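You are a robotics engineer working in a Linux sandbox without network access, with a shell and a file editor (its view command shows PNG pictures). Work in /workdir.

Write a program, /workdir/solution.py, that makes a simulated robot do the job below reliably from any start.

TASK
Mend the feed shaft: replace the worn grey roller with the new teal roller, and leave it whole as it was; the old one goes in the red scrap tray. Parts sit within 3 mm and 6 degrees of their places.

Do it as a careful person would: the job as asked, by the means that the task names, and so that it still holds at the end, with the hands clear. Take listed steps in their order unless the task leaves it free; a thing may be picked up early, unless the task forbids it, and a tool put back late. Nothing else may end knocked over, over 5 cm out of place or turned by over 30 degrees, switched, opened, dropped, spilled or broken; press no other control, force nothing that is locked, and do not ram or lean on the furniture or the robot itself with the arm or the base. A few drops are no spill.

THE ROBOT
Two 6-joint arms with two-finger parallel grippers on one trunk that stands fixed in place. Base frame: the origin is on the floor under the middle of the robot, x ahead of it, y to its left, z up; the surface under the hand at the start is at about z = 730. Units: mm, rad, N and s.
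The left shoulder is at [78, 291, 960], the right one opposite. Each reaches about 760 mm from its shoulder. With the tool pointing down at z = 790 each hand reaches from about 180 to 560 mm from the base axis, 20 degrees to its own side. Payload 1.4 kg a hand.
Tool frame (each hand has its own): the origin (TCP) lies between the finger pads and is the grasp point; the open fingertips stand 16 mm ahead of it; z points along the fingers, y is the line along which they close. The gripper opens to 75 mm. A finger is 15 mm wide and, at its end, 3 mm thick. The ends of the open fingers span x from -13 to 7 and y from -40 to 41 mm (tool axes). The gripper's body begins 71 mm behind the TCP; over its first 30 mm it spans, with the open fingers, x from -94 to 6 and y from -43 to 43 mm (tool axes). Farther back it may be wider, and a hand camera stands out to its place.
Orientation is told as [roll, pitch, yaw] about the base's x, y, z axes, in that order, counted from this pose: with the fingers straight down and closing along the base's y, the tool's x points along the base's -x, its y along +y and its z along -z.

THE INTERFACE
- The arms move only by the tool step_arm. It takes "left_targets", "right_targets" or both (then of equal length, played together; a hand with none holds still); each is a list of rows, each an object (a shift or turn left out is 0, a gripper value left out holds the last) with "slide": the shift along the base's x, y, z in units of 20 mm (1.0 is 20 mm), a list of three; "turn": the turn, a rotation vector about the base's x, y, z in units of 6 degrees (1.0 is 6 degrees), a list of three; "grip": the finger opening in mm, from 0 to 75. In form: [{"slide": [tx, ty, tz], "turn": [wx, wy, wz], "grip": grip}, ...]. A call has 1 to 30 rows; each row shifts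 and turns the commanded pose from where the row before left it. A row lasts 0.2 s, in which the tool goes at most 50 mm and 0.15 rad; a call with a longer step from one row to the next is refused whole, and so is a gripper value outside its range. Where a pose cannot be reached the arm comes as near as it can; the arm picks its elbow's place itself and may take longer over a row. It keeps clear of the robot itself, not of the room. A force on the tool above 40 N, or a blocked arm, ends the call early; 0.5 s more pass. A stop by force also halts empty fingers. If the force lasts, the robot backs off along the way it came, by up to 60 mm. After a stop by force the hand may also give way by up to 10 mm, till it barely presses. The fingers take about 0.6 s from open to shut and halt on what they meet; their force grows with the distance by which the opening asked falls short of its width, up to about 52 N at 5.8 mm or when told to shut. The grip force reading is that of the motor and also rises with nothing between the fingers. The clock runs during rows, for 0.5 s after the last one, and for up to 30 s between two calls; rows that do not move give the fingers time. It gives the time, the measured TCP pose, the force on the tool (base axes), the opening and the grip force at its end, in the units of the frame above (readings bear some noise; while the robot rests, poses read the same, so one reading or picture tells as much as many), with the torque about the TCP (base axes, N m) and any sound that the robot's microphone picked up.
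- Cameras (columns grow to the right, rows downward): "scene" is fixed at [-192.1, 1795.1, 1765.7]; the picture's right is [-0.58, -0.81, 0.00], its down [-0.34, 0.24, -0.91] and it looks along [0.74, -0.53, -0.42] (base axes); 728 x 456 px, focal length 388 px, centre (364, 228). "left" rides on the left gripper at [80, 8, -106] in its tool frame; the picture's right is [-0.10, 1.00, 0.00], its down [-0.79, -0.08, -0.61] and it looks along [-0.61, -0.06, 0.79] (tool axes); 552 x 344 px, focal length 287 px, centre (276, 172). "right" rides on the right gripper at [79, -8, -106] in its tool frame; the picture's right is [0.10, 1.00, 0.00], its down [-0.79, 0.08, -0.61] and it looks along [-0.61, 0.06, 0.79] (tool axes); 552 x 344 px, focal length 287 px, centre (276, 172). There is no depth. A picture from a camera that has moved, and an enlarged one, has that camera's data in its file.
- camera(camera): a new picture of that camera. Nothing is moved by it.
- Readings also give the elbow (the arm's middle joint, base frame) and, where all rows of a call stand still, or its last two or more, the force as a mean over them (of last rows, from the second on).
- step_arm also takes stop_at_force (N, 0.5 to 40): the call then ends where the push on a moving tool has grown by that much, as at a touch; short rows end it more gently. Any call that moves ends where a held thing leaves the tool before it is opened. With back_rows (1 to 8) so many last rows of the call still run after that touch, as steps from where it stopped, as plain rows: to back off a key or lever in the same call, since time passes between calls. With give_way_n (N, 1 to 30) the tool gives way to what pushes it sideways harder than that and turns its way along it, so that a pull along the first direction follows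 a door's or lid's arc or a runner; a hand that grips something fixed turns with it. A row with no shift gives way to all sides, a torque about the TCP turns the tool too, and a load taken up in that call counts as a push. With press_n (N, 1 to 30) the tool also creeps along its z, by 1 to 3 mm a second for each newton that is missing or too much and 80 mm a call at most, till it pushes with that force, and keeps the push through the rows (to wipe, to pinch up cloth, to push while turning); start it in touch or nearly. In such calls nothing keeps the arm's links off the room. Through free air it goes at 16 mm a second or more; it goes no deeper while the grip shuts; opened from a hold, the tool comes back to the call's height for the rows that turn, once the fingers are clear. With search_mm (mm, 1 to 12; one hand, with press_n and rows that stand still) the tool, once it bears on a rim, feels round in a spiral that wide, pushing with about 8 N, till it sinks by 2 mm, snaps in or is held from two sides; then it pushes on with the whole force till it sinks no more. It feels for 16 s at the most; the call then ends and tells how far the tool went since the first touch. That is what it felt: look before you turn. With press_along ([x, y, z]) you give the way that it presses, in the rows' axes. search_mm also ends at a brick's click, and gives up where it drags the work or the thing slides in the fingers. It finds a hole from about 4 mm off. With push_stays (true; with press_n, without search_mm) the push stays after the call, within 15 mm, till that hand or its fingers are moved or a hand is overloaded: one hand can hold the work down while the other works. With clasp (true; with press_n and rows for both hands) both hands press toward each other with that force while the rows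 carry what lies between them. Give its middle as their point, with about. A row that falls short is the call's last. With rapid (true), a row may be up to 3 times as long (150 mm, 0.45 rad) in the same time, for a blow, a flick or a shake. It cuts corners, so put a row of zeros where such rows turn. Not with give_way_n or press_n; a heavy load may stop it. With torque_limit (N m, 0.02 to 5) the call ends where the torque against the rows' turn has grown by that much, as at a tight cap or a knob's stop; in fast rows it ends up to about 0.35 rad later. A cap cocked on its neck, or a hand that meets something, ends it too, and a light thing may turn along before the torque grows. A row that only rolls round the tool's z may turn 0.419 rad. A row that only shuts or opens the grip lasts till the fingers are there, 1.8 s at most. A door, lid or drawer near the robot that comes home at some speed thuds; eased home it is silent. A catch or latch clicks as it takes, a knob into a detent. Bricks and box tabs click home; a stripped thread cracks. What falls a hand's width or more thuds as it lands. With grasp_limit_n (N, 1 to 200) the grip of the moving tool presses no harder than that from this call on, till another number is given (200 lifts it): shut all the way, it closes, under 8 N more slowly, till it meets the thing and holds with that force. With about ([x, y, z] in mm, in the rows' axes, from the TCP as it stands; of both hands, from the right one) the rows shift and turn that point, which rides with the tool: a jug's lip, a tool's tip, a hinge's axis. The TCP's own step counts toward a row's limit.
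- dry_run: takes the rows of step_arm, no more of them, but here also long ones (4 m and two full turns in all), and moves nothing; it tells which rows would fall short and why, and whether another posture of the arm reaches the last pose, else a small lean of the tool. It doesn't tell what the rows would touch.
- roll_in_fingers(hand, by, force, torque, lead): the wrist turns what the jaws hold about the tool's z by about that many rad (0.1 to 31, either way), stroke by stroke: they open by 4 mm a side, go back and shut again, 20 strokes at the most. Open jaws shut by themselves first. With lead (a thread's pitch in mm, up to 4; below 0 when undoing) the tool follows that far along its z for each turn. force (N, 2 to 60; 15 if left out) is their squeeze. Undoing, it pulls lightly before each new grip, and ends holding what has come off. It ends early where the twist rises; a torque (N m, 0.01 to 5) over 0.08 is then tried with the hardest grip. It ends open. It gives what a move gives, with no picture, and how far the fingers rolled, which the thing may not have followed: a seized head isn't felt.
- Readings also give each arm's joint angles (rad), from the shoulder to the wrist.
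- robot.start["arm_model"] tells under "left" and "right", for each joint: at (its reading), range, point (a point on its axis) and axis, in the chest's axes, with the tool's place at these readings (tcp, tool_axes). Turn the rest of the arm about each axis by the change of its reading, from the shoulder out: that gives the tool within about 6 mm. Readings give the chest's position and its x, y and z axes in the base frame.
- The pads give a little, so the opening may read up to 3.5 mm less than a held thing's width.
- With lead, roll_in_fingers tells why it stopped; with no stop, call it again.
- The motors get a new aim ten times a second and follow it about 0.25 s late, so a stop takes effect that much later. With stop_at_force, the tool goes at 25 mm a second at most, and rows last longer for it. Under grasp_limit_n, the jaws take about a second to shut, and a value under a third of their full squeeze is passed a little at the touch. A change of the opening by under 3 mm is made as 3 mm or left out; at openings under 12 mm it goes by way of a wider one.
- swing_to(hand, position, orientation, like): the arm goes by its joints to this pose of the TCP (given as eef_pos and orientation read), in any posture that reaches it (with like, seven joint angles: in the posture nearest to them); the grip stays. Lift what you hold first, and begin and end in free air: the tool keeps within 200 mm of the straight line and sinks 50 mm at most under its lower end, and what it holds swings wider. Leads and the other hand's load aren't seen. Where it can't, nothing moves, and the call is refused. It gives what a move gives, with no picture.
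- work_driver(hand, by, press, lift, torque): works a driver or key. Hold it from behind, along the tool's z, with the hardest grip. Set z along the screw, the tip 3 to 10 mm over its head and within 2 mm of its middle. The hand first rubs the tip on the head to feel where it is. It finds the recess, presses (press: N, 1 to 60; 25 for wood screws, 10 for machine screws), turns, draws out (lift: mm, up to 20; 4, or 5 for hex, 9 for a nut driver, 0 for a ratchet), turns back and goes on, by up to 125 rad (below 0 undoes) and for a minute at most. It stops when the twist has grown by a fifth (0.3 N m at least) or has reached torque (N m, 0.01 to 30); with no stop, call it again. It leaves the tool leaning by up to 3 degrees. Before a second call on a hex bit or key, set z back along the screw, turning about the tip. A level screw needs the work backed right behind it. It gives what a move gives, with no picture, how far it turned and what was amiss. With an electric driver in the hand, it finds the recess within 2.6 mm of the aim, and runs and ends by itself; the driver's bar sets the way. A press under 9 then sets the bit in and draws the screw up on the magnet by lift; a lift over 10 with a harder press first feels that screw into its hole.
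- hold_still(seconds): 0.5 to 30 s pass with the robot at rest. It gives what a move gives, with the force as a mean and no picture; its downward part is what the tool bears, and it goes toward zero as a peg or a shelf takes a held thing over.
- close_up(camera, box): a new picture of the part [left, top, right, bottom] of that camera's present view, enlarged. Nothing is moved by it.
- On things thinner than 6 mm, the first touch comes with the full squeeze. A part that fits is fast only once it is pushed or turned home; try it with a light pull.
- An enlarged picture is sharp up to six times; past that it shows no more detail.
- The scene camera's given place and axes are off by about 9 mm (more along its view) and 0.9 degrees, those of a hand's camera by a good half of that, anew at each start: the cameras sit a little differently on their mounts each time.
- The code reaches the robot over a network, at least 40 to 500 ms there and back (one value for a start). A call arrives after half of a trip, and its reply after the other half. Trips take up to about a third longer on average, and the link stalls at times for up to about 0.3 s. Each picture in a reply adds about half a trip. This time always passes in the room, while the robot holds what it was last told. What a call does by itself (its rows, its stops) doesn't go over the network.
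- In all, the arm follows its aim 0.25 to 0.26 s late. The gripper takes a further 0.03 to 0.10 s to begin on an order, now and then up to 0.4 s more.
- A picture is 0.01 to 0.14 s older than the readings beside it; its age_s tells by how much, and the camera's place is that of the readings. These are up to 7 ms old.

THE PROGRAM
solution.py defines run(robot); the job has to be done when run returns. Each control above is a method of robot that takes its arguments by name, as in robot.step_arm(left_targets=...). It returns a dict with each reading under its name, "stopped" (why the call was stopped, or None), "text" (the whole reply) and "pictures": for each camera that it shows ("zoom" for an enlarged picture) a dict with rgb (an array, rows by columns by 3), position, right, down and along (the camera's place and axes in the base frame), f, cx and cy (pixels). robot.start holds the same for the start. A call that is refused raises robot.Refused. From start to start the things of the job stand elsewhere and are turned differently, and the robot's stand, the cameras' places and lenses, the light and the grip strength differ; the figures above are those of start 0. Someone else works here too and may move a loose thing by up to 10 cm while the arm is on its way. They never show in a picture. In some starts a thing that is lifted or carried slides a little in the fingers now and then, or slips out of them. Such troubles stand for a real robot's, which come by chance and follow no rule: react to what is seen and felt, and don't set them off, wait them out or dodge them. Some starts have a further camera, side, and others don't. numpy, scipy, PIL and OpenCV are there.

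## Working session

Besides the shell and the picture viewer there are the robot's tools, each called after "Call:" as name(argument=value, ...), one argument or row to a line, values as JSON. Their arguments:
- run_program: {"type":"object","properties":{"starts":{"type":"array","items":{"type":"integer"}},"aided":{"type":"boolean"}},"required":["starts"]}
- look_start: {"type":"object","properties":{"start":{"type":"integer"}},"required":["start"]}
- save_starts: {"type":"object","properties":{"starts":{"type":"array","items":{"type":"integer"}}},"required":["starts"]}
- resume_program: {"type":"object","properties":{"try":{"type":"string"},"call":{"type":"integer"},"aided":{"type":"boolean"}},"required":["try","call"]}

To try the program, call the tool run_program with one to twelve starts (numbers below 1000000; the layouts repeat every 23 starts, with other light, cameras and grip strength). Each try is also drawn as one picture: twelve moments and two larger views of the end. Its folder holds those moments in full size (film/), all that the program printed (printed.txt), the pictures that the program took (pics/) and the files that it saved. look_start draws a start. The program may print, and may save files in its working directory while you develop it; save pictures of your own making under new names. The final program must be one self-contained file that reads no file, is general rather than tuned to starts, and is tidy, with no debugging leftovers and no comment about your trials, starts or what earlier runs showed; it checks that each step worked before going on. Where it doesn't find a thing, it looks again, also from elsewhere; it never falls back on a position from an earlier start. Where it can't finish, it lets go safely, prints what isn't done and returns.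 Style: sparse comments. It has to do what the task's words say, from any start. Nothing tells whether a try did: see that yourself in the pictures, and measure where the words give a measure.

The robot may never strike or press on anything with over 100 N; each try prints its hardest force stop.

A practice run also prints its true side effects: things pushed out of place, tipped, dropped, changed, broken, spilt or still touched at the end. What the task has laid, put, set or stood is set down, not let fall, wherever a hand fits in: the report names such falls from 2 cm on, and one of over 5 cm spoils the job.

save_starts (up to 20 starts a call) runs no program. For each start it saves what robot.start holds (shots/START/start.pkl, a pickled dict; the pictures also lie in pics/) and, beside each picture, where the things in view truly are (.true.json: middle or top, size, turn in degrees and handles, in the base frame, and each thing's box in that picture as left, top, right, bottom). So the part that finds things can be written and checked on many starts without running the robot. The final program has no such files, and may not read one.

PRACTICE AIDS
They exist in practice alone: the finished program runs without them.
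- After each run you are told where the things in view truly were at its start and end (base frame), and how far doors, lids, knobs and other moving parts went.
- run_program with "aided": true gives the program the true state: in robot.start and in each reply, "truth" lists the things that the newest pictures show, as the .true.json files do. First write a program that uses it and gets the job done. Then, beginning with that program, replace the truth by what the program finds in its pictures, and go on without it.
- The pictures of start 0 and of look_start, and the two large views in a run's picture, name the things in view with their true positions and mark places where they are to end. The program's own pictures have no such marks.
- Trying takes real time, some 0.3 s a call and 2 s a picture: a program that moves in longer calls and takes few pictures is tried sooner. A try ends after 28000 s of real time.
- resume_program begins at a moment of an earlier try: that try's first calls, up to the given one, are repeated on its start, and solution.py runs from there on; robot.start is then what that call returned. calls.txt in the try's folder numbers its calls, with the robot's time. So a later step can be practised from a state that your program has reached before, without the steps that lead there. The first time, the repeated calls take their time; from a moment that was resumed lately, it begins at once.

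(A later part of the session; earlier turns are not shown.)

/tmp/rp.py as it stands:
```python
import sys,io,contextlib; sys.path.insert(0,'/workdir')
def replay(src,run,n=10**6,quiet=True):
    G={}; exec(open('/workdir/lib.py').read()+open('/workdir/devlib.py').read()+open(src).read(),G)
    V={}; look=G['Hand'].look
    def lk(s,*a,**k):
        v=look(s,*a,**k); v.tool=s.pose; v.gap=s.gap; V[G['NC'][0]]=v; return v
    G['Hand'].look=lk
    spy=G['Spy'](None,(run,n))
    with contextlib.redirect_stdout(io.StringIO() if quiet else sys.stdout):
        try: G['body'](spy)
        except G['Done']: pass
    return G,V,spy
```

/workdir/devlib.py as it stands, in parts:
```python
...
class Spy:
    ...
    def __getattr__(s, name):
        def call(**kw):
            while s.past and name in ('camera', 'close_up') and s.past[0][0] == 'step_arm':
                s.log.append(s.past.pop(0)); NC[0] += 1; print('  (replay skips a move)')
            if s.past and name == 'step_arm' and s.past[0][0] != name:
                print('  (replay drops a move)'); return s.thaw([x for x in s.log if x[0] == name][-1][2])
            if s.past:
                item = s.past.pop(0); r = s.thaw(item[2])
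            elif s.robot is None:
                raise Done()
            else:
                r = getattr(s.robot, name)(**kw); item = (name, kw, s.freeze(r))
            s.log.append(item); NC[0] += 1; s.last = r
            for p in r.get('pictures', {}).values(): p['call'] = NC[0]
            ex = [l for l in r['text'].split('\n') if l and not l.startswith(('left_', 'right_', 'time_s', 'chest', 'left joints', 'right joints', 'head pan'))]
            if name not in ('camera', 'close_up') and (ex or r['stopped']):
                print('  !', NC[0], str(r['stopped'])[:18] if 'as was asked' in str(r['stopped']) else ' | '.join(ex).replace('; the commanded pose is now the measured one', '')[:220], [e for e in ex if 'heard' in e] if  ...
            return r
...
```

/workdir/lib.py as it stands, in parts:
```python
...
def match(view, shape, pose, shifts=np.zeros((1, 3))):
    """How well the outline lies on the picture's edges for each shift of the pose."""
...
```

```bash
cd /workdir && sed -i "s/'left joints', 'right joints', 'head pan'/'left joints', 'right joints', 'head pan', 'stops so far'/" devlib.py && cat > /tmp/pl.sh <<'EOF'
#!/bin/bash
# pl.sh RUN from to
grep -vE '^  ! [0-9]+ stops so far[^|]*$' /workdir/runs/$1/printed.txt | sed -E 's/ *\| stops so far: [0-9]+, the hardest at [0-9]+ N//; s/stops so far: [0-9]+, the hardest at [0-9]+ N \| //; s/  +/ /g' | awk -v a=${2:-0} -v b=${3:-9999} '{ if (match($0,/[0-9]+/) && ($0 ~ /^\[/ || $0 ~ /^ !/)) n=substr($0,RSTART,RLENGTH)+0; if (n>=a && n<=b) print }' | cut -c1-170
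EOF
chmod +x /tmp/pl.sh; /tmp/pl.sh 041_start18 0 330; cat /tmp/rd.py /tmp/pics.py rp.py
```

```text
[32] survey <[429.8 30.3 730. ] tilt [0. 0.] yaw -177> [608.62 122.8 734. ] 5 q [0.79 0.79 0.84]
[32] find teal
[36] inspect True <[ 390.9 -178.1 739.7] tilt [0. 0.] yaw 97> q [0.28 0.42 0.31]
[36] take_off cap
[40] sight_stand q [0.8] F [-1. -0. 1.] gap 36.9
[50] hold_stand <[406.8 10.1 760.3] tilt [35. 31.3] z-0.57 yaw -48> q [] F [-2. -1. 13.] gap 0.0
[51] sight_stand q [0.74] F [-0. 0. 0.] gap 36.9
[54] close_on q [] F [-4. 2. 1.] gap 15.6
 ! 61 heard: pop 
[61] pull_cap q [] F [-3. 1. -1.] gap 15.6
[66] set_down L <[332.9 3.1 730.1] tilt [-0.4 -0.3] yaw 173>
[68] see_load <[ 2.1 -1.2 16.7] tilt [-17.9 22.3] z-0.87 yaw 128> q [0.85 0.97] F [-0. -0. 2.] gap 15.6
 ! 70 stopped in row 6 ( []
 ! 71 stopped in row 2 ( []
 ! 72 stopped in row 4 ( []
[72] touch_down 4.5 q [] F [-0. 0. 3.] gap 15.6
[75] sight True <[332.2 0.8 735.9] tilt [-0.4 -0.3] yaw 173> q [0.74] F [ 0. 0. -2.] gap 35.7
[75] take_off gear
[78] sight_stand q [0.77] F [-0. 0. 2.] gap 53.6
[83] close_on q [] F [-3. 1. 1.] gap 31.9
[86] set_down L <[ 361.7 -108.6 739.1] tilt [-0.2 -0.1] yaw 176>
[88] see_load <[ 5.2 -6.1 18.2] tilt [-18.3 21.9] z-0.87 yaw 129> q [0.76 0.75] F [-1. -0. 1.] gap 31.9
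 ! 90 stopped in row 8 ( []
 ! 91 stopped in row 4 ( []
 ! 92 stopped in row 6 ( []
[92] touch_down 3.9 q [] F [-0. 1. 2.] gap 31.9
[95] sight True <[ 363.8 -112.2 744.6] tilt [-0.2 -0.1] yaw 176> q [0.76] F [-0. -0. -3.] gap 52.1
[95] take_off feed
[98] sight_stand q [0.75] F [0. 1. 2.] gap 44.1
[101] close_on q [] F [-4. 2. 0.] gap 22.0
[104] set_down L <[458.3 -82.7 730. ] tilt [0.2 0.2] yaw -174>
[106] see_load <[ 4. -4.7 24.4] tilt [-18.6 21.9] z-0.86 yaw 131> q [0.74 0.78] F [-0. -1. 1.] gap 22.0
 ! 108 stopped in row 3 ( []
 ! 109 stopped in row 5 ( []
 ! 110 stopped in row 5 ( []
[110] touch_down 4.2 q [] F [ 2. -2. 3.] gap 22.0
[113] sight True <[458.6 -82.4 735.3] tilt [0.2 0.2] yaw -174> q [0.92] F [-0. 0. -1.] gap 42.2
[113] take_off spacer
[116] sight_stand q [0.67] F [-2. -0. 2.] gap 35.0
[123] close_on q [] F [ 0. -2. 1.] gap 13.7
[126] set_down L <[ 306.6 -124.2 739.1] tilt [-0.4 -0.2] yaw 160>
[128] see_load <[ 3.9 -4.6 19.6] tilt [-18.1 22.3] z-0.87 yaw 128> q [0.74 0.74] F [-1. 0. 2.] gap 13.3
 ! 130 stopped in row 7 ( []
 ! 131 stopped in row 4 ( []
 ! 132 stopped in row 5 ( []
[132] touch_down 4.3 q [] F [0. 0. 1.] gap 13.3
[135] sight True <[ 307.6 -126.7 744.9] tilt [-0.4 -0.1] yaw 160> q [0.67] F [ 0. 0. -3.] gap 33.4
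[135] take_off grey
[138] sight_stand q [0.78] F [ 0. -0. 1.] gap 56.2
[143] close_on q [] F [-4. 3. 3.] gap 35.0
[146] scrap L
[148] find_tray [610.74 123.56 734. ] q [] F [-4. 1. -3.] gap 35.0
[149] see_load <[ 8.1 -4. 26.4] tilt [-31. 12.8] z-0.81 yaw 158> q [0.2 0.31 0.26] F [-4. 1. -3.] gap 35.0
[151] see_load <[ 8. -4. 26.7] tilt [-30.7 13.4] z-0.81 yaw 157> q [0.11 0.28 0.27] F [-5. 2. 0.] gap 35.0
 ! 153 stopped in row 10 []
 ! 154 stopped in row 2 ( []
 ! 155 stopped in row 12 []
[155] touch_down 1.6 q [] F [ 3. -1. 1.] gap 35.0
[159] find_tray [615.28 123.31 734. ] q [] F [ 4. -1. 1.] gap 54.7
[159] pick R teal G(yaw -90 pitch 36)
[163] sight True <[ 395. -176.5 736.1] tilt [0.1 0.1] yaw 96> q [0.7] F [-1. 0. 3.] gap 47.9
[167] close_on q [] F [-0. 1. 1.] gap 27.4
[169] see_load <[-3.8 9.3 27.4] tilt [ 0.9 -33.8] z-0.81 yaw -89> q [0.66 0.66] F [-0. -0. -3.] gap 27.4
[169] put_on R
[173] sight_stand q [0.97] F [-0. 1. 2.] gap 74.9
[175] see_load <[-4.1 7.9 26.3] tilt [ 0.5 -33.8] z-0.81 yaw -89> q [0.28 0.39 0.38] F [-4. -2. -0.] gap 27.4
[178] gauge <[ -2.8 -0.4 131.9] tilt [-0.1 0.3] yaw 0> q [0.93 0.93 0.71] F [2. 1. 1.] gap 27.4
[182] gauge <[ -0.5 0.4 130.1] tilt [-0.1 0.3] yaw 0> q [0.94 0.92 0.65] F [0. 0. 1.] gap 27.4
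 ! 183 the right tool went since the first touch: [0.0, -0.1, -0.4] 
[183] feel_down <[ -0.9 0.7 120.2] tilt [0.6 2.6] yaw -0> q [] F [2. 0. 8.] gap 27.4
[185] see_load <[-4.6 9.6 27.3] tilt [ 1.7 -33.7] z-0.81 yaw -87> q [0.68 0.68] F [-4. -2. -1.] gap 27.4
[188] gauge <[ -2.8 4.1 128.7] tilt [-0.1 -1.5] yaw -0> q [0.96 0.95 0.66] F [-5. -2. -1.] gap 27.4
[192] gauge <[ 0.7 5.9 123.3] tilt [-0.3 -1.4] yaw 0> q [0.97 0.92 0.59] F [ 4. 2. -0.] gap 27.4
[196] gauge <[ -0.5 1.5 127.5] tilt [ 0.1 -0.4] yaw 0> q [0.95 0.92 0.66] F [1. 1. 0.] gap 27.4
 ! 197 the right tool went since the first touch: [0.1, -0.3, -0.6] 
[197] feel_down <[ -1.9 2.5 119.4] tilt [0.7 2.7] yaw -0> q [] F [4. 2. 8.] gap 27.4
[198] feel_down <[ -1.6 2.2 119.3] tilt [0.4 2.5] yaw 0> q [] F [-0. -0. 6.] gap 27.4
[200] feel_down <[ -1.5 1.8 118.3] tilt [0.6 2.9] yaw 1> q [] F [-4. -4. 10.] gap 27.4
[202] feel_down <[ -1.4 0.4 118.4] tilt [0.6 3.3] yaw 1> q [] F [-1. -1. 9.] gap 27.4
[204] feel_down <[ -2. -0.3 118.1] tilt [0.7 3.5] yaw 0> q [] F [ 0. -1. 12.] gap 27.4
 ! 205 right hand out of reach, approached as far as the arm can: row 1 (row 1: the arm can't take that pose from this posture; short by 0.0 mm and 0.052 rad) 
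Setback: the shaft isn't where it was
[207] recover
[218] find_stand <[524.6 -17. 730.6] tilt [0. 0.] yaw 78> [615.28 123.31 734. ] 1 q [0.45 0.18 0.28]
[218] pick R spacer G(yaw -120 pitch 10)
[222] sight True <[ 305.3 -128.6 739.6] tilt [-0.4 -0.2] yaw 160> q [0.86] F [ 0. -0. 1.] gap 34.6
[230] close_on q [] F [1. 0. 0.] gap 13.3
[232] see_load <[ 1.6 3.2 19.9] tilt [-4.6 -8.5] z-0.99 yaw -117> q [0.5 0.56 0.45] F [-0. 1. -2.] gap 13.3
[232] set_down R <[426.6 39. 730. ] tilt [-0.1 0.1] yaw 163>
 ! 233 stopped in row 13 (right hand): the force on the tool passed its limit at 45 N (the readings are from after the stop) 
Setback: the right hand didn't get where it should
[233] recover
Setback: the feed shaft wasn't found again
[247] recover
Setback: the feed shaft wasn't found again
[260] recover
Setback: the feed shaft wasn't found again
[273] recover
Setback: the feed shaft wasn't found again
[286] recover
Setback: the feed shaft wasn't found again
[299] recover
Setback: the feed shaft wasn't found again
[312] recover
Setback: the feed shaft wasn't found again
[325] recover
Setback: the feed shaft wasn't found again
import pickle,sys,numpy as np
np.set_printoptions(precision=1,suppress=True,linewidth=200)
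log=pickle.load(open(sys.argv[1]+'/rec.pkl','rb'))
side=sys.argv[4] if len(sys.argv)>4 else 'left'
for i in range(int(sys.argv[2]),int(sys.argv[3])+1):
    n,kw,r=log[i]
    if n!='step_arm': print(i,n); continue
    rows=kw.get(side+'_targets',[])
    sl=sum((np.array(x.get('slide',[0,0,0.])) for x in rows),np.zeros(3))*20; tu=sum((np.array(x.get('turn',[0,0,0.])) for x in rows),np.zeros(3))*6
    print(i,len(rows),'cmd',sl,tu,'pos',np.array(r[side+'_eef_pos']),np.degrees(r[side+'_orientation']),'F',np.array(r[side+'_ft_force']),r[side+'_wrist_torque'],'gap',r[side+'_finger_gap'],r[side+'_finger_force'],r['stopped'] or '')
import pickle,sys,numpy as np,cv2
log=pickle.load(open(sys.argv[1]+'/rec.pkl','rb'))
cols=int(sys.argv[2]); crop=float(sys.argv[3]); ims=[]
for c in sys.argv[4:]:
    p=list(log[int(c)][2]['pictures'].values())[0]
    im=cv2.imdecode(np.frombuffer(p['rgb'],'u1'),1)[...,::-1]
    h,w=im.shape[:2]; m=int(w*(1-crop)/2); im=(255*(im[:,m:w-m]/255.)**.75).astype('u1').copy()
    cv2.putText(im,c,(3,14),0,.5,(0,255,255)); ims.append(im)
h=max(i.shape[0] for i in ims); w=max(i.shape[1] for i in ims)
M=np.zeros(((len(ims)+cols-1)//cols*h,cols*w,3),'u1')
for k,i in enumerate(ims): M[k//cols*h:k//cols*h+i.shape[0],k%cols*w:k%cols*w+i.shape[1]]=i
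cv2.imwrite('/workdir/v/a.png',M)
"""rp.py RUN call[:k,k|:b] ... [cN] [xS] : draws the fits that RUN made at those calls to v/a.png (N columns, crop share S)."""
import sys,pickle,numpy as np
def namespace():
    G={}; exec(open('/workdir/lib.py').read()+'\n'+open('/workdir/devlib.py').read(),G); return G
def picture(G,log,call):
    p=list(log[call][2]['pictures'].values())[0]
    return dict(p,rgb=G['cv2'].imdecode(np.frombuffer(p['rgb'],'u1'),1),call=call)
if __name__=='__main__':
    G=namespace(); run=sys.argv[1]; log=pickle.load(open(run+'/rec.pkl','rb')); fits=pickle.load(open(run+'/states.pkl','rb'))[1]
    cols=next((int(a[1:]) for a in sys.argv[2:] if a[0]=='c'),3); crop=next((float(a[1:]) for a in sys.argv[2:] if a[0]=='x'),1); ims=[]
    for c in [a for a in sys.argv[2:] if a[0].isdigit()]:
        c,_,k=c.partition(':'); fs=[f for f in fits if f[0]==int(c)]
        fs=[max(fs,key=lambda f:f[4])] if k=='b' else [fs[int(x)] for x in k.split(',')] if k else fs
        for n,vs,shape,pose,q,share in fs:
            shape,pose=G['wet'](shape),G['wet'](pose)
            for call,cam,blocks in vs:
                im=G['overlay'](G['View'](picture(G,log,call),G['wet'](cam),blocks),shape,pose)
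                m=int(im.shape[1]*(1-crop)/2); im=im[:,m:im.shape[1]-m].copy()
                G['cv2'].putText(im,'%d q%.2f'%(call,q),(3,14),0,.5,(0,255,255)); ims.append(im)
            print(n,G['ps'](pose),'q %.2f share %.2f'%(q,share))
    G['sheet'](ims,'/workdir/v/a.png',min(cols,len(ims)))
```

View /workdir/runs/041_start18/film.png

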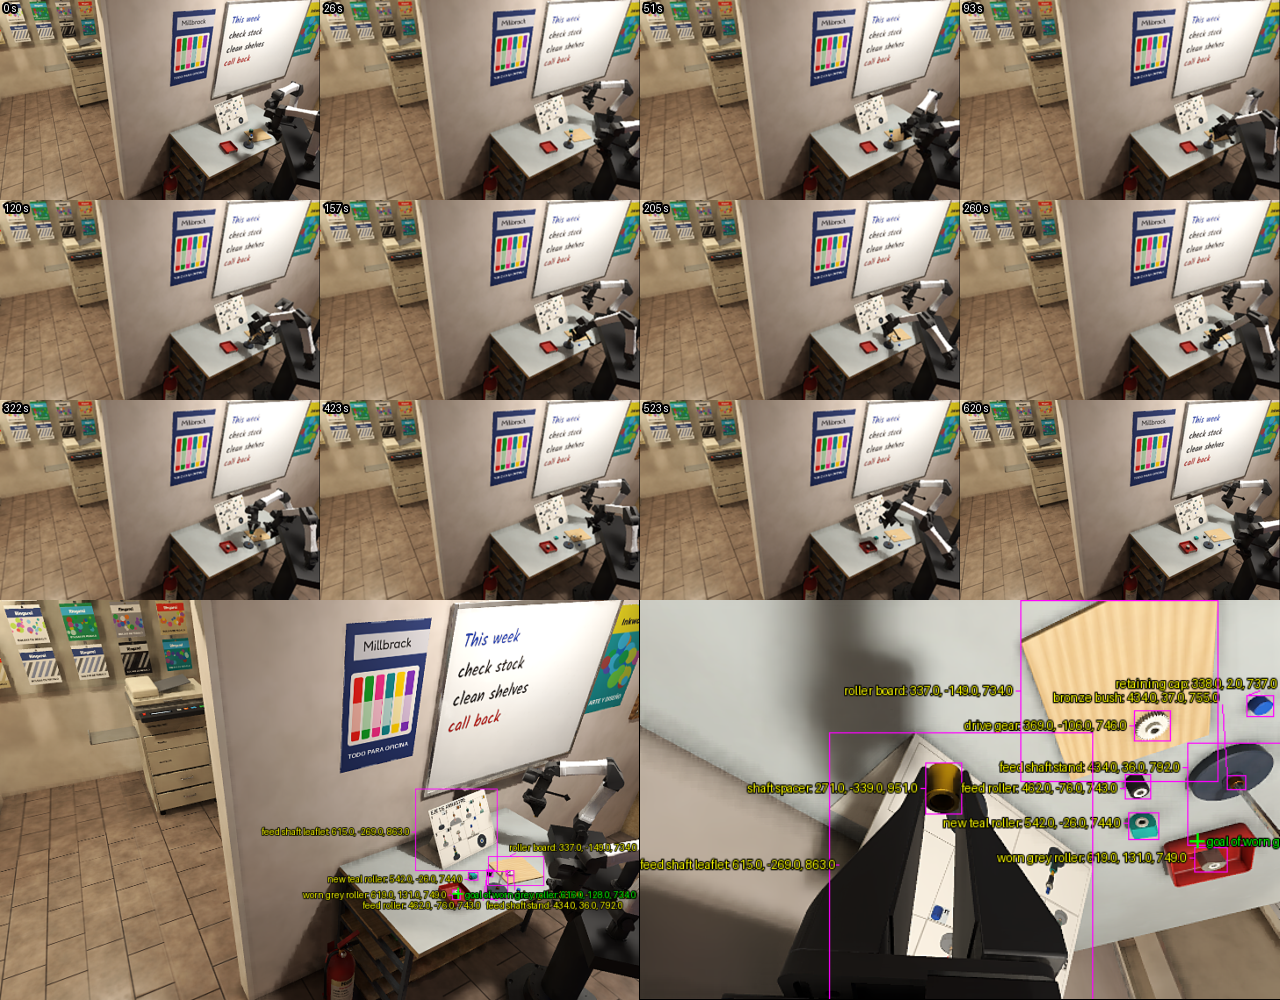

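```bash
cd /workdir && python3 rp.py runs/041_start18 182:2 185:0 188:2 196:2 207 c4 x0.7; python3 /tmp/rd.py runs/041_start18 180 206 right | cut -c1-200
```

```text
182 [434.2  32.  863.1] tilt [ 0.1 -0.2] yaw -176 q 0.65 share 0.85
185 [427.9  26.  864.5] tilt [0.6 2. ] yaw -178 q 0.68 share 0.80
188 [436.7  28.5 861.7] tilt [-0.   1.5] yaw -177 q 0.66 share 0.85
196 [434.3  30.9 860.5] tilt [-0.1  0.4] yaw -176 q 0.66 share 0.84
207 [429.3  33.3 731.1] tilt [0.1 0.3] yaw -177 q 0.58 share 1.00
180 4 cmd [ 0.  0. -8.] [ 0.  0. -0.] pos [439.1  30.5 893.7] [ -0.9 -38.5  96.5] F [0.3 0.2 0.6] [-0.03, 0.04, 0.02] gap 27.4 57.2 
181 close_up
182 close_up
183 3 cmd [0. 0. 0.] [0. 0. 0.] pos [439.2  29.  883.7] [ -2.  -40.8  96.6] F [2.2 0.3 8. ] [0.02, 0.08, -0.01] gap 27.4 57.1 
184 5 cmd [-0.8  1.9 17.9] [-2.6  0.5  0.2] pos [436.8  25.4 895.8] [ -0.1 -36.3  96. ] F [-3.5 -2.3 -0.7] [0.06, 0.0, 0.0] gap 27.4 56.2 
185 close_up
186 3 cmd [ 4.8  2.  -2.1] [ 0.8 -0.4  1.9] pos [442.2  26.8 892.1] [ -1.  -36.7  98.1] F [-5.2 -1.9 -0.8] [-0.03, -0.01, -0.03] gap 27.4 56.8 
187 close_up
188 close_up
189 1 cmd [-3.3  0.7  4.2] [0.6 0.  0.1] pos [439.6  26.4 893.3] [ -0.8 -36.8  98.2] F [ 4.6  3.  -0.7] [-0.02, -0.02, -0.04] gap 27.4 56.6 
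190 4 cmd [ 0.1  0.  -8. ] [-0. -0.  0.] pos [437.8  26.4 887.4] [ -0.6 -36.8  98.2] F [ 4.2  2.2 -0.4] [-0.05, -0.09, 0.04] gap 27.4 57.1 
191 close_up
192 close_up
193 1 cmd [-0.3  4.1 11.5] [ 1.  -0.2 -0.1] pos [438.4  30.6 896.7] [ -1.3 -37.7  98.7] F [ 1.5  1.  -1.2] [-0.02, -0.1, 0.01] gap 27.4 57.3 
194 4 cmd [ 0.  0. -8.] [-0.  0.  0.] pos [437.9  30.6 891.6] [ -1.3 -37.7  98.7] F [1.  0.7 0.3] [-0.06, 0.0, -0.02] gap 27.4 57.0 
195 close_up
196 close_up
197 3 cmd [0. 0. 0.] [0. 0. 0.] pos [439.3  28.  883.4] [ -2.4 -40.8  99.1] F [3.9 1.5 7.8] [0.04, 0.09, 0.01] gap 27.4 56.8 
198 30 cmd [0. 0. 0.] [0. 0. 0.] pos [439.2  28.4 883.2] [ -2.1 -40.6  99.4] F [-0.1 -0.3  6.1] [0.06, 0.03, 0.0] gap 27.4 57.3 
199 6 cmd [-0. -0.  2.] [ 0. -0. -0.] pos [439.7  27.6 883.7] [ -2.2 -40.7  99.4] F [-3.9 -1.1  2. ] [0.11, 0.0, -0.02] gap 27.4 56.9 
200 30 cmd [0. 0. 0.] [0. 0. 0.] pos [439.   28.6 882.2] [ -2.4 -40.9  99.7] F [-4.4 -3.8  9.6] [0.02, 0.04, -0.02] gap 27.4 57.5 
201 6 cmd [-0. -0.  2.] [ 0. -0. -0.] pos [439.3  29.  883. ] [ -2.6 -41.   99.8] F [-3.2 -2.5  4.3] [0.08, 0.03, -0.03] gap 27.4 56.4 
202 30 cmd [0. 0. 0.] [0. 0. 0.] pos [438.8  29.8 882.3] [ -2.4 -41.4  99.8] F [-0.9 -1.4  8.6] [0.05, 0.12, 0.0] gap 27.4 57.3 
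203 6 cmd [-0. -0.  2.] [ 0. -0. -0.] pos [439.2  30.6 882.7] [ -2.3 -41.2  99.3] F [-2.7 -3.   7.3] [0.1, 0.08, -0.02] gap 27.4 57.4 
204 30 cmd [0. 0. 0.] [0. 0. 0.] pos [439.2  30.4 882. ] [ -2.5 -41.6  99.5] F [ 0.3 -0.6 11.9] [0.0, 0.15, -0.02] gap 27.4 56.4 
205 3 cmd [0. 0. 0.] [0. 0. 0.] pos [438.9  31.2 882.8] [ -2.5 -42.   99.6] F [-1.6 -0.9 -1.1] [0.03, 0.01, 0.01] gap 47.5 0.2 
206 5 cmd [  6.9 -49.9   3. ] [ 0.  -0.2 -0.1] pos [442.8 -28.9 871.5] [ -2.5 -41.4  99.3] F [ 3.9  2.1 -0.3] [-0.01, -0.03, -0.02] gap 47.5 0.0 
```

View /workdir/v/a.png

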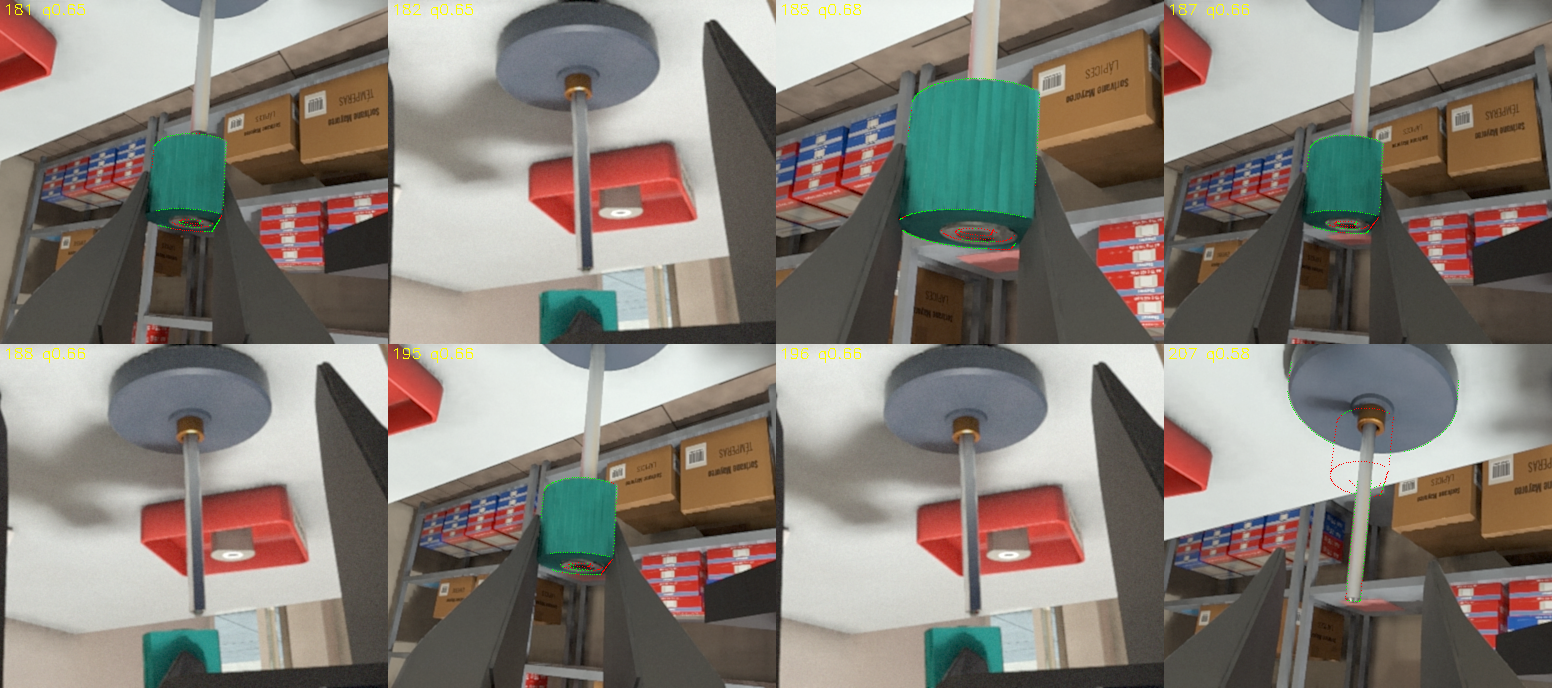

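```bash
cd /workdir && /tmp/pl.sh 041_start10 155 330 | cut -c1-140
```

```text
[156] see_load <[ 8.5 1.6 26.7] tilt [-33.2 -6.5] z-0.81 yaw -170> q [0.71 0.72] F [-0. 1. 1.] gap 34.8
 ! 158 stopped in row 22 []
[158] touch_down -1.0 q [] F [ 1. -0. -0.] gap 34.8
[162] find_tray [489.67 245.59 734. ] q [] F [2. 0. 1.] gap 54.9
[162] pick R teal G(yaw -190 pitch 36)
[166] sight True <[ 519.9 -224.5 734.7] tilt [0.1 0.3] yaw -119> q [0.53] F [-0. -0. 2.] gap 55.8
[170] close_on q [] F [-3. -1. 3.] gap 34.8
[172] see_load <[ 8.6 -1.1 22. ] tilt [-33.3 5.7] z-0.81 yaw 171> q [0.65 0.64] F [ 1. 0. -2.] gap 34.8
[172] set_down R <[ 471.2 -143.5 739. ] tilt [0.1 0.1] yaw 161>
[174] see_load <[ 8.8 -1.6 21.6] tilt [-33.3 5.8] z-0.81 yaw 171> q [0.29 0.31 0.35] F [-0. -0. 1.] gap 34.8
 ! 176 stopped in row 11 []
[176] touch_down -2.3 q [] F [-1. 1. 1.] gap 34.8
[179] sight True <[ 470.3 -141.8 737.2] tilt [0.2 0.2] yaw 163> q [0.52] F [ 0. -0. -1.] gap 54.9
[179] pick L teal G(yaw -180 pitch 36)
 ! 182 left hand out of reach, approached as far as the arm can: row 15 (row 15: the arm can't take that pose from this posture; short by 6.
[184] sight False None q [0.57] F [-1. 1. 2.] gap 54.9
Setback: the new teal roller isn't where it was
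[184] recover
[193] seated False q [0.11]
[193] find_stand <[541.4 97.4 731.5] tilt [0.1 0.1] yaw 136> [489.67 245.59 734. ] 0 q [0.98 0.97 0.11]
[193] find teal
[198] inspect True <[ 467.8 -143.4 737.8] tilt [-0. 0.1] yaw 162> q [0.2 0.33 0.23]
[198] pick L teal G(yaw -180 pitch 36)
[202] sight False None q [0.54] F [-1. 3. 1.] gap 55.8
Setback: the new teal roller isn't where it was
[202] recover
[211] seated False q [0.12]
[211] find_stand <[540.2 95.9 730. ] tilt [0.2 0.1] yaw 136> [489.67 245.59 734. ] 0 q [0.99 0.99 0.12]
[211] find teal
[216] inspect True <[ 468.2 -143.1 737.6] tilt [-0.1 0.2] yaw 162> q [0.3 0.21 0.24]
[216] pick L teal G(yaw -180 pitch 36)
[220] sight False None q [0.59] F [ 0. -0. 1.] gap 55.8
Setback: the new teal roller isn't where it was
[220] recover
[229] seated False q [0.13]
[229] find_stand <[541.6 97.6 731.2] tilt [0.2 0. ] yaw 136> [489.67 245.59 734. ] 0 q [0.99 1. 0.13]
[229] find teal
[234] inspect True <[ 468.3 -142.6 736.6] tilt [-0. 0.1] yaw 162> q [0.28 0.32 0.24]
[234] pick L teal G(yaw -180 pitch 36)
[238] sight False None q [0.56] F [-0. 1. 1.] gap 55.8
Setback: the new teal roller isn't where it was
[238] recover
[247] seated False q [0.12]
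[247] find_stand <[540.8 96.4 730.4] tilt [0.1 0.2] yaw 136> [489.67 245.59 734. ] 0 q [0.97 1. 0.12]
[247] find teal
[252] inspect True <[ 468.5 -143.2 737. ] tilt [-0.1 0.2] yaw 162> q [0.23 0.3 0.19]
[252] pick L teal G(yaw -180 pitch 36)
[256] sight False None q [0.58] F [0. 0. 2.] gap 55.8
Setback: the new teal roller isn't where it was
[256] recover
[265] seated False q [0.1]
[265] find_stand <[540.9 96.7 730.6] tilt [0.2 0.2] yaw 136> [489.67 245.59 734. ] 0 q [0.99 1. 0.1 ]
[265] find teal
[270] inspect True <[ 468.4 -142.8 736.7] tilt [-0.1 0.2] yaw 162> q [0.35 0.21 0.26]
[270] pick L teal G(yaw -180 pitch 36)
[274] sight False None q [0.55] F [ 0. -0. 1.] gap 55.8
Setback: the new teal roller isn't where it was
[274] recover
[283] seated False q [0.12]
[283] find_stand <[541.4 97.6 731.3] tilt [0.1 0. ] yaw 136> [489.67 245.59 734. ] 0 q [0.93 0.98 0.12]
[283] find teal
[288] inspect True <[ 468.2 -143. 737.3] tilt [-0.1 0.1] yaw 162> q [0.51 0.34 0.46]
[288] pick L teal G(yaw -180 pitch 36)
[292] sight False None q [0.57] F [-0. -1. 1.] gap 55.8
Setback: the new teal roller isn't where it was
[292] recover
 ! 293 left hand out of reach, approached as far as the arm can: row 7 (row 7: the arm can't take that pose from this posture; short by 8.0 
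[301] seated False q [0.11]
[301] find_stand <[540. 95.3 729.9] tilt [0.1 0.1] yaw 136> [489.67 245.59 734. ] 0 q [0.98 0.99 0.11]
[301] find teal
[306] inspect True <[ 468.2 -143.2 737.3] tilt [-0.1 0.3] yaw 162> q [0.32 0.28 0.24]
[306] pick L teal G(yaw -180 pitch 36)
[310] sight False None q [0.57] F [-1. 1. 3.] gap 55.8
Setback: the new teal roller isn't where it was
[310] recover
[319] seated False q [0.11]
[319] find_stand <[541.4 97.3 731.1] tilt [0.2 0.1] yaw 136> [489.67 245.59 734. ] 0 q [0.98 0.99 0.11]
[319] find teal
[324] inspect True <[ 468.2 -142.8 736.8] tilt [-0.1 0.1] yaw 162> q [0.27 0.28 0.28]
[324] pick L teal G(yaw -180 pitch 36)
 ! 327 left hand out of reach, approached as far as the arm can: row 15 (row 15: the arm can't take that pose from this posture; short by 4.
[329] sight False None q [0.55] F [0. 1. 1.] gap 55.8
Setback: the new teal roller isn't where it was
[329] recover
```

```bash
cd /workdir && /tmp/pl.sh 041_start10 330 372 | cut -c1-140; python3 rp.py runs/041_start10 166 184 202 220 c4 x0.7
```

```text
[338] seated False q [0.1]
[338] find_stand <[540.9 97.4 730.6] tilt [0.2 0.1] yaw 136> [489.67 245.59 734. ] 0 q [0.95 0.98 0.1 ]
[338] find teal
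[343] inspect True <[ 468.4 -142.8 736.7] tilt [-0.1 0.1] yaw 162> q [0.33 0.17 0.26]
[343] pick L teal G(yaw -180 pitch 36)
[347] sight False None q [0.56] F [ 1. -1. 2.] gap 55.8
Setback: the new teal roller isn't where it was
[347] recover
[356] seated False q [0.13]
[356] find_stand <[540.2 94.9 730. ] tilt [0.1 0.1] yaw 136> [489.67 245.59 734. ] 0 q [0.96 0.99 0.13]
[356] find teal
[361] inspect True <[ 468.1 -143.5 737.3] tilt [-0.1 0.3] yaw 162> q [0.43 0.19 0.29]
[361] pick L teal G(yaw -180 pitch 36)
[365] sight True <[ 477.3 -140.4 743.8] tilt [-0. 0.2] yaw 162> q [0.56] F [-1. 1. 2.] gap 55.8
[371] close_on q [] F [-3. 3. -1.] gap 34.8
166 [ 519.9 -224.5  734.7] tilt [0.1 0.3] yaw -119 q 0.53 share 1.00
184 [ 475.7 -141.1  743.7] tilt [0.1 0.1] yaw 162 q 0.57 share 1.00
202 [ 474.8 -142.4  744.1] tilt [-0.   0.1] yaw 162 q 0.54 share 1.00
220 [ 475.2 -142.3  743.7] tilt [-0.1  0.2] yaw 162 q 0.59 share 1.00
```

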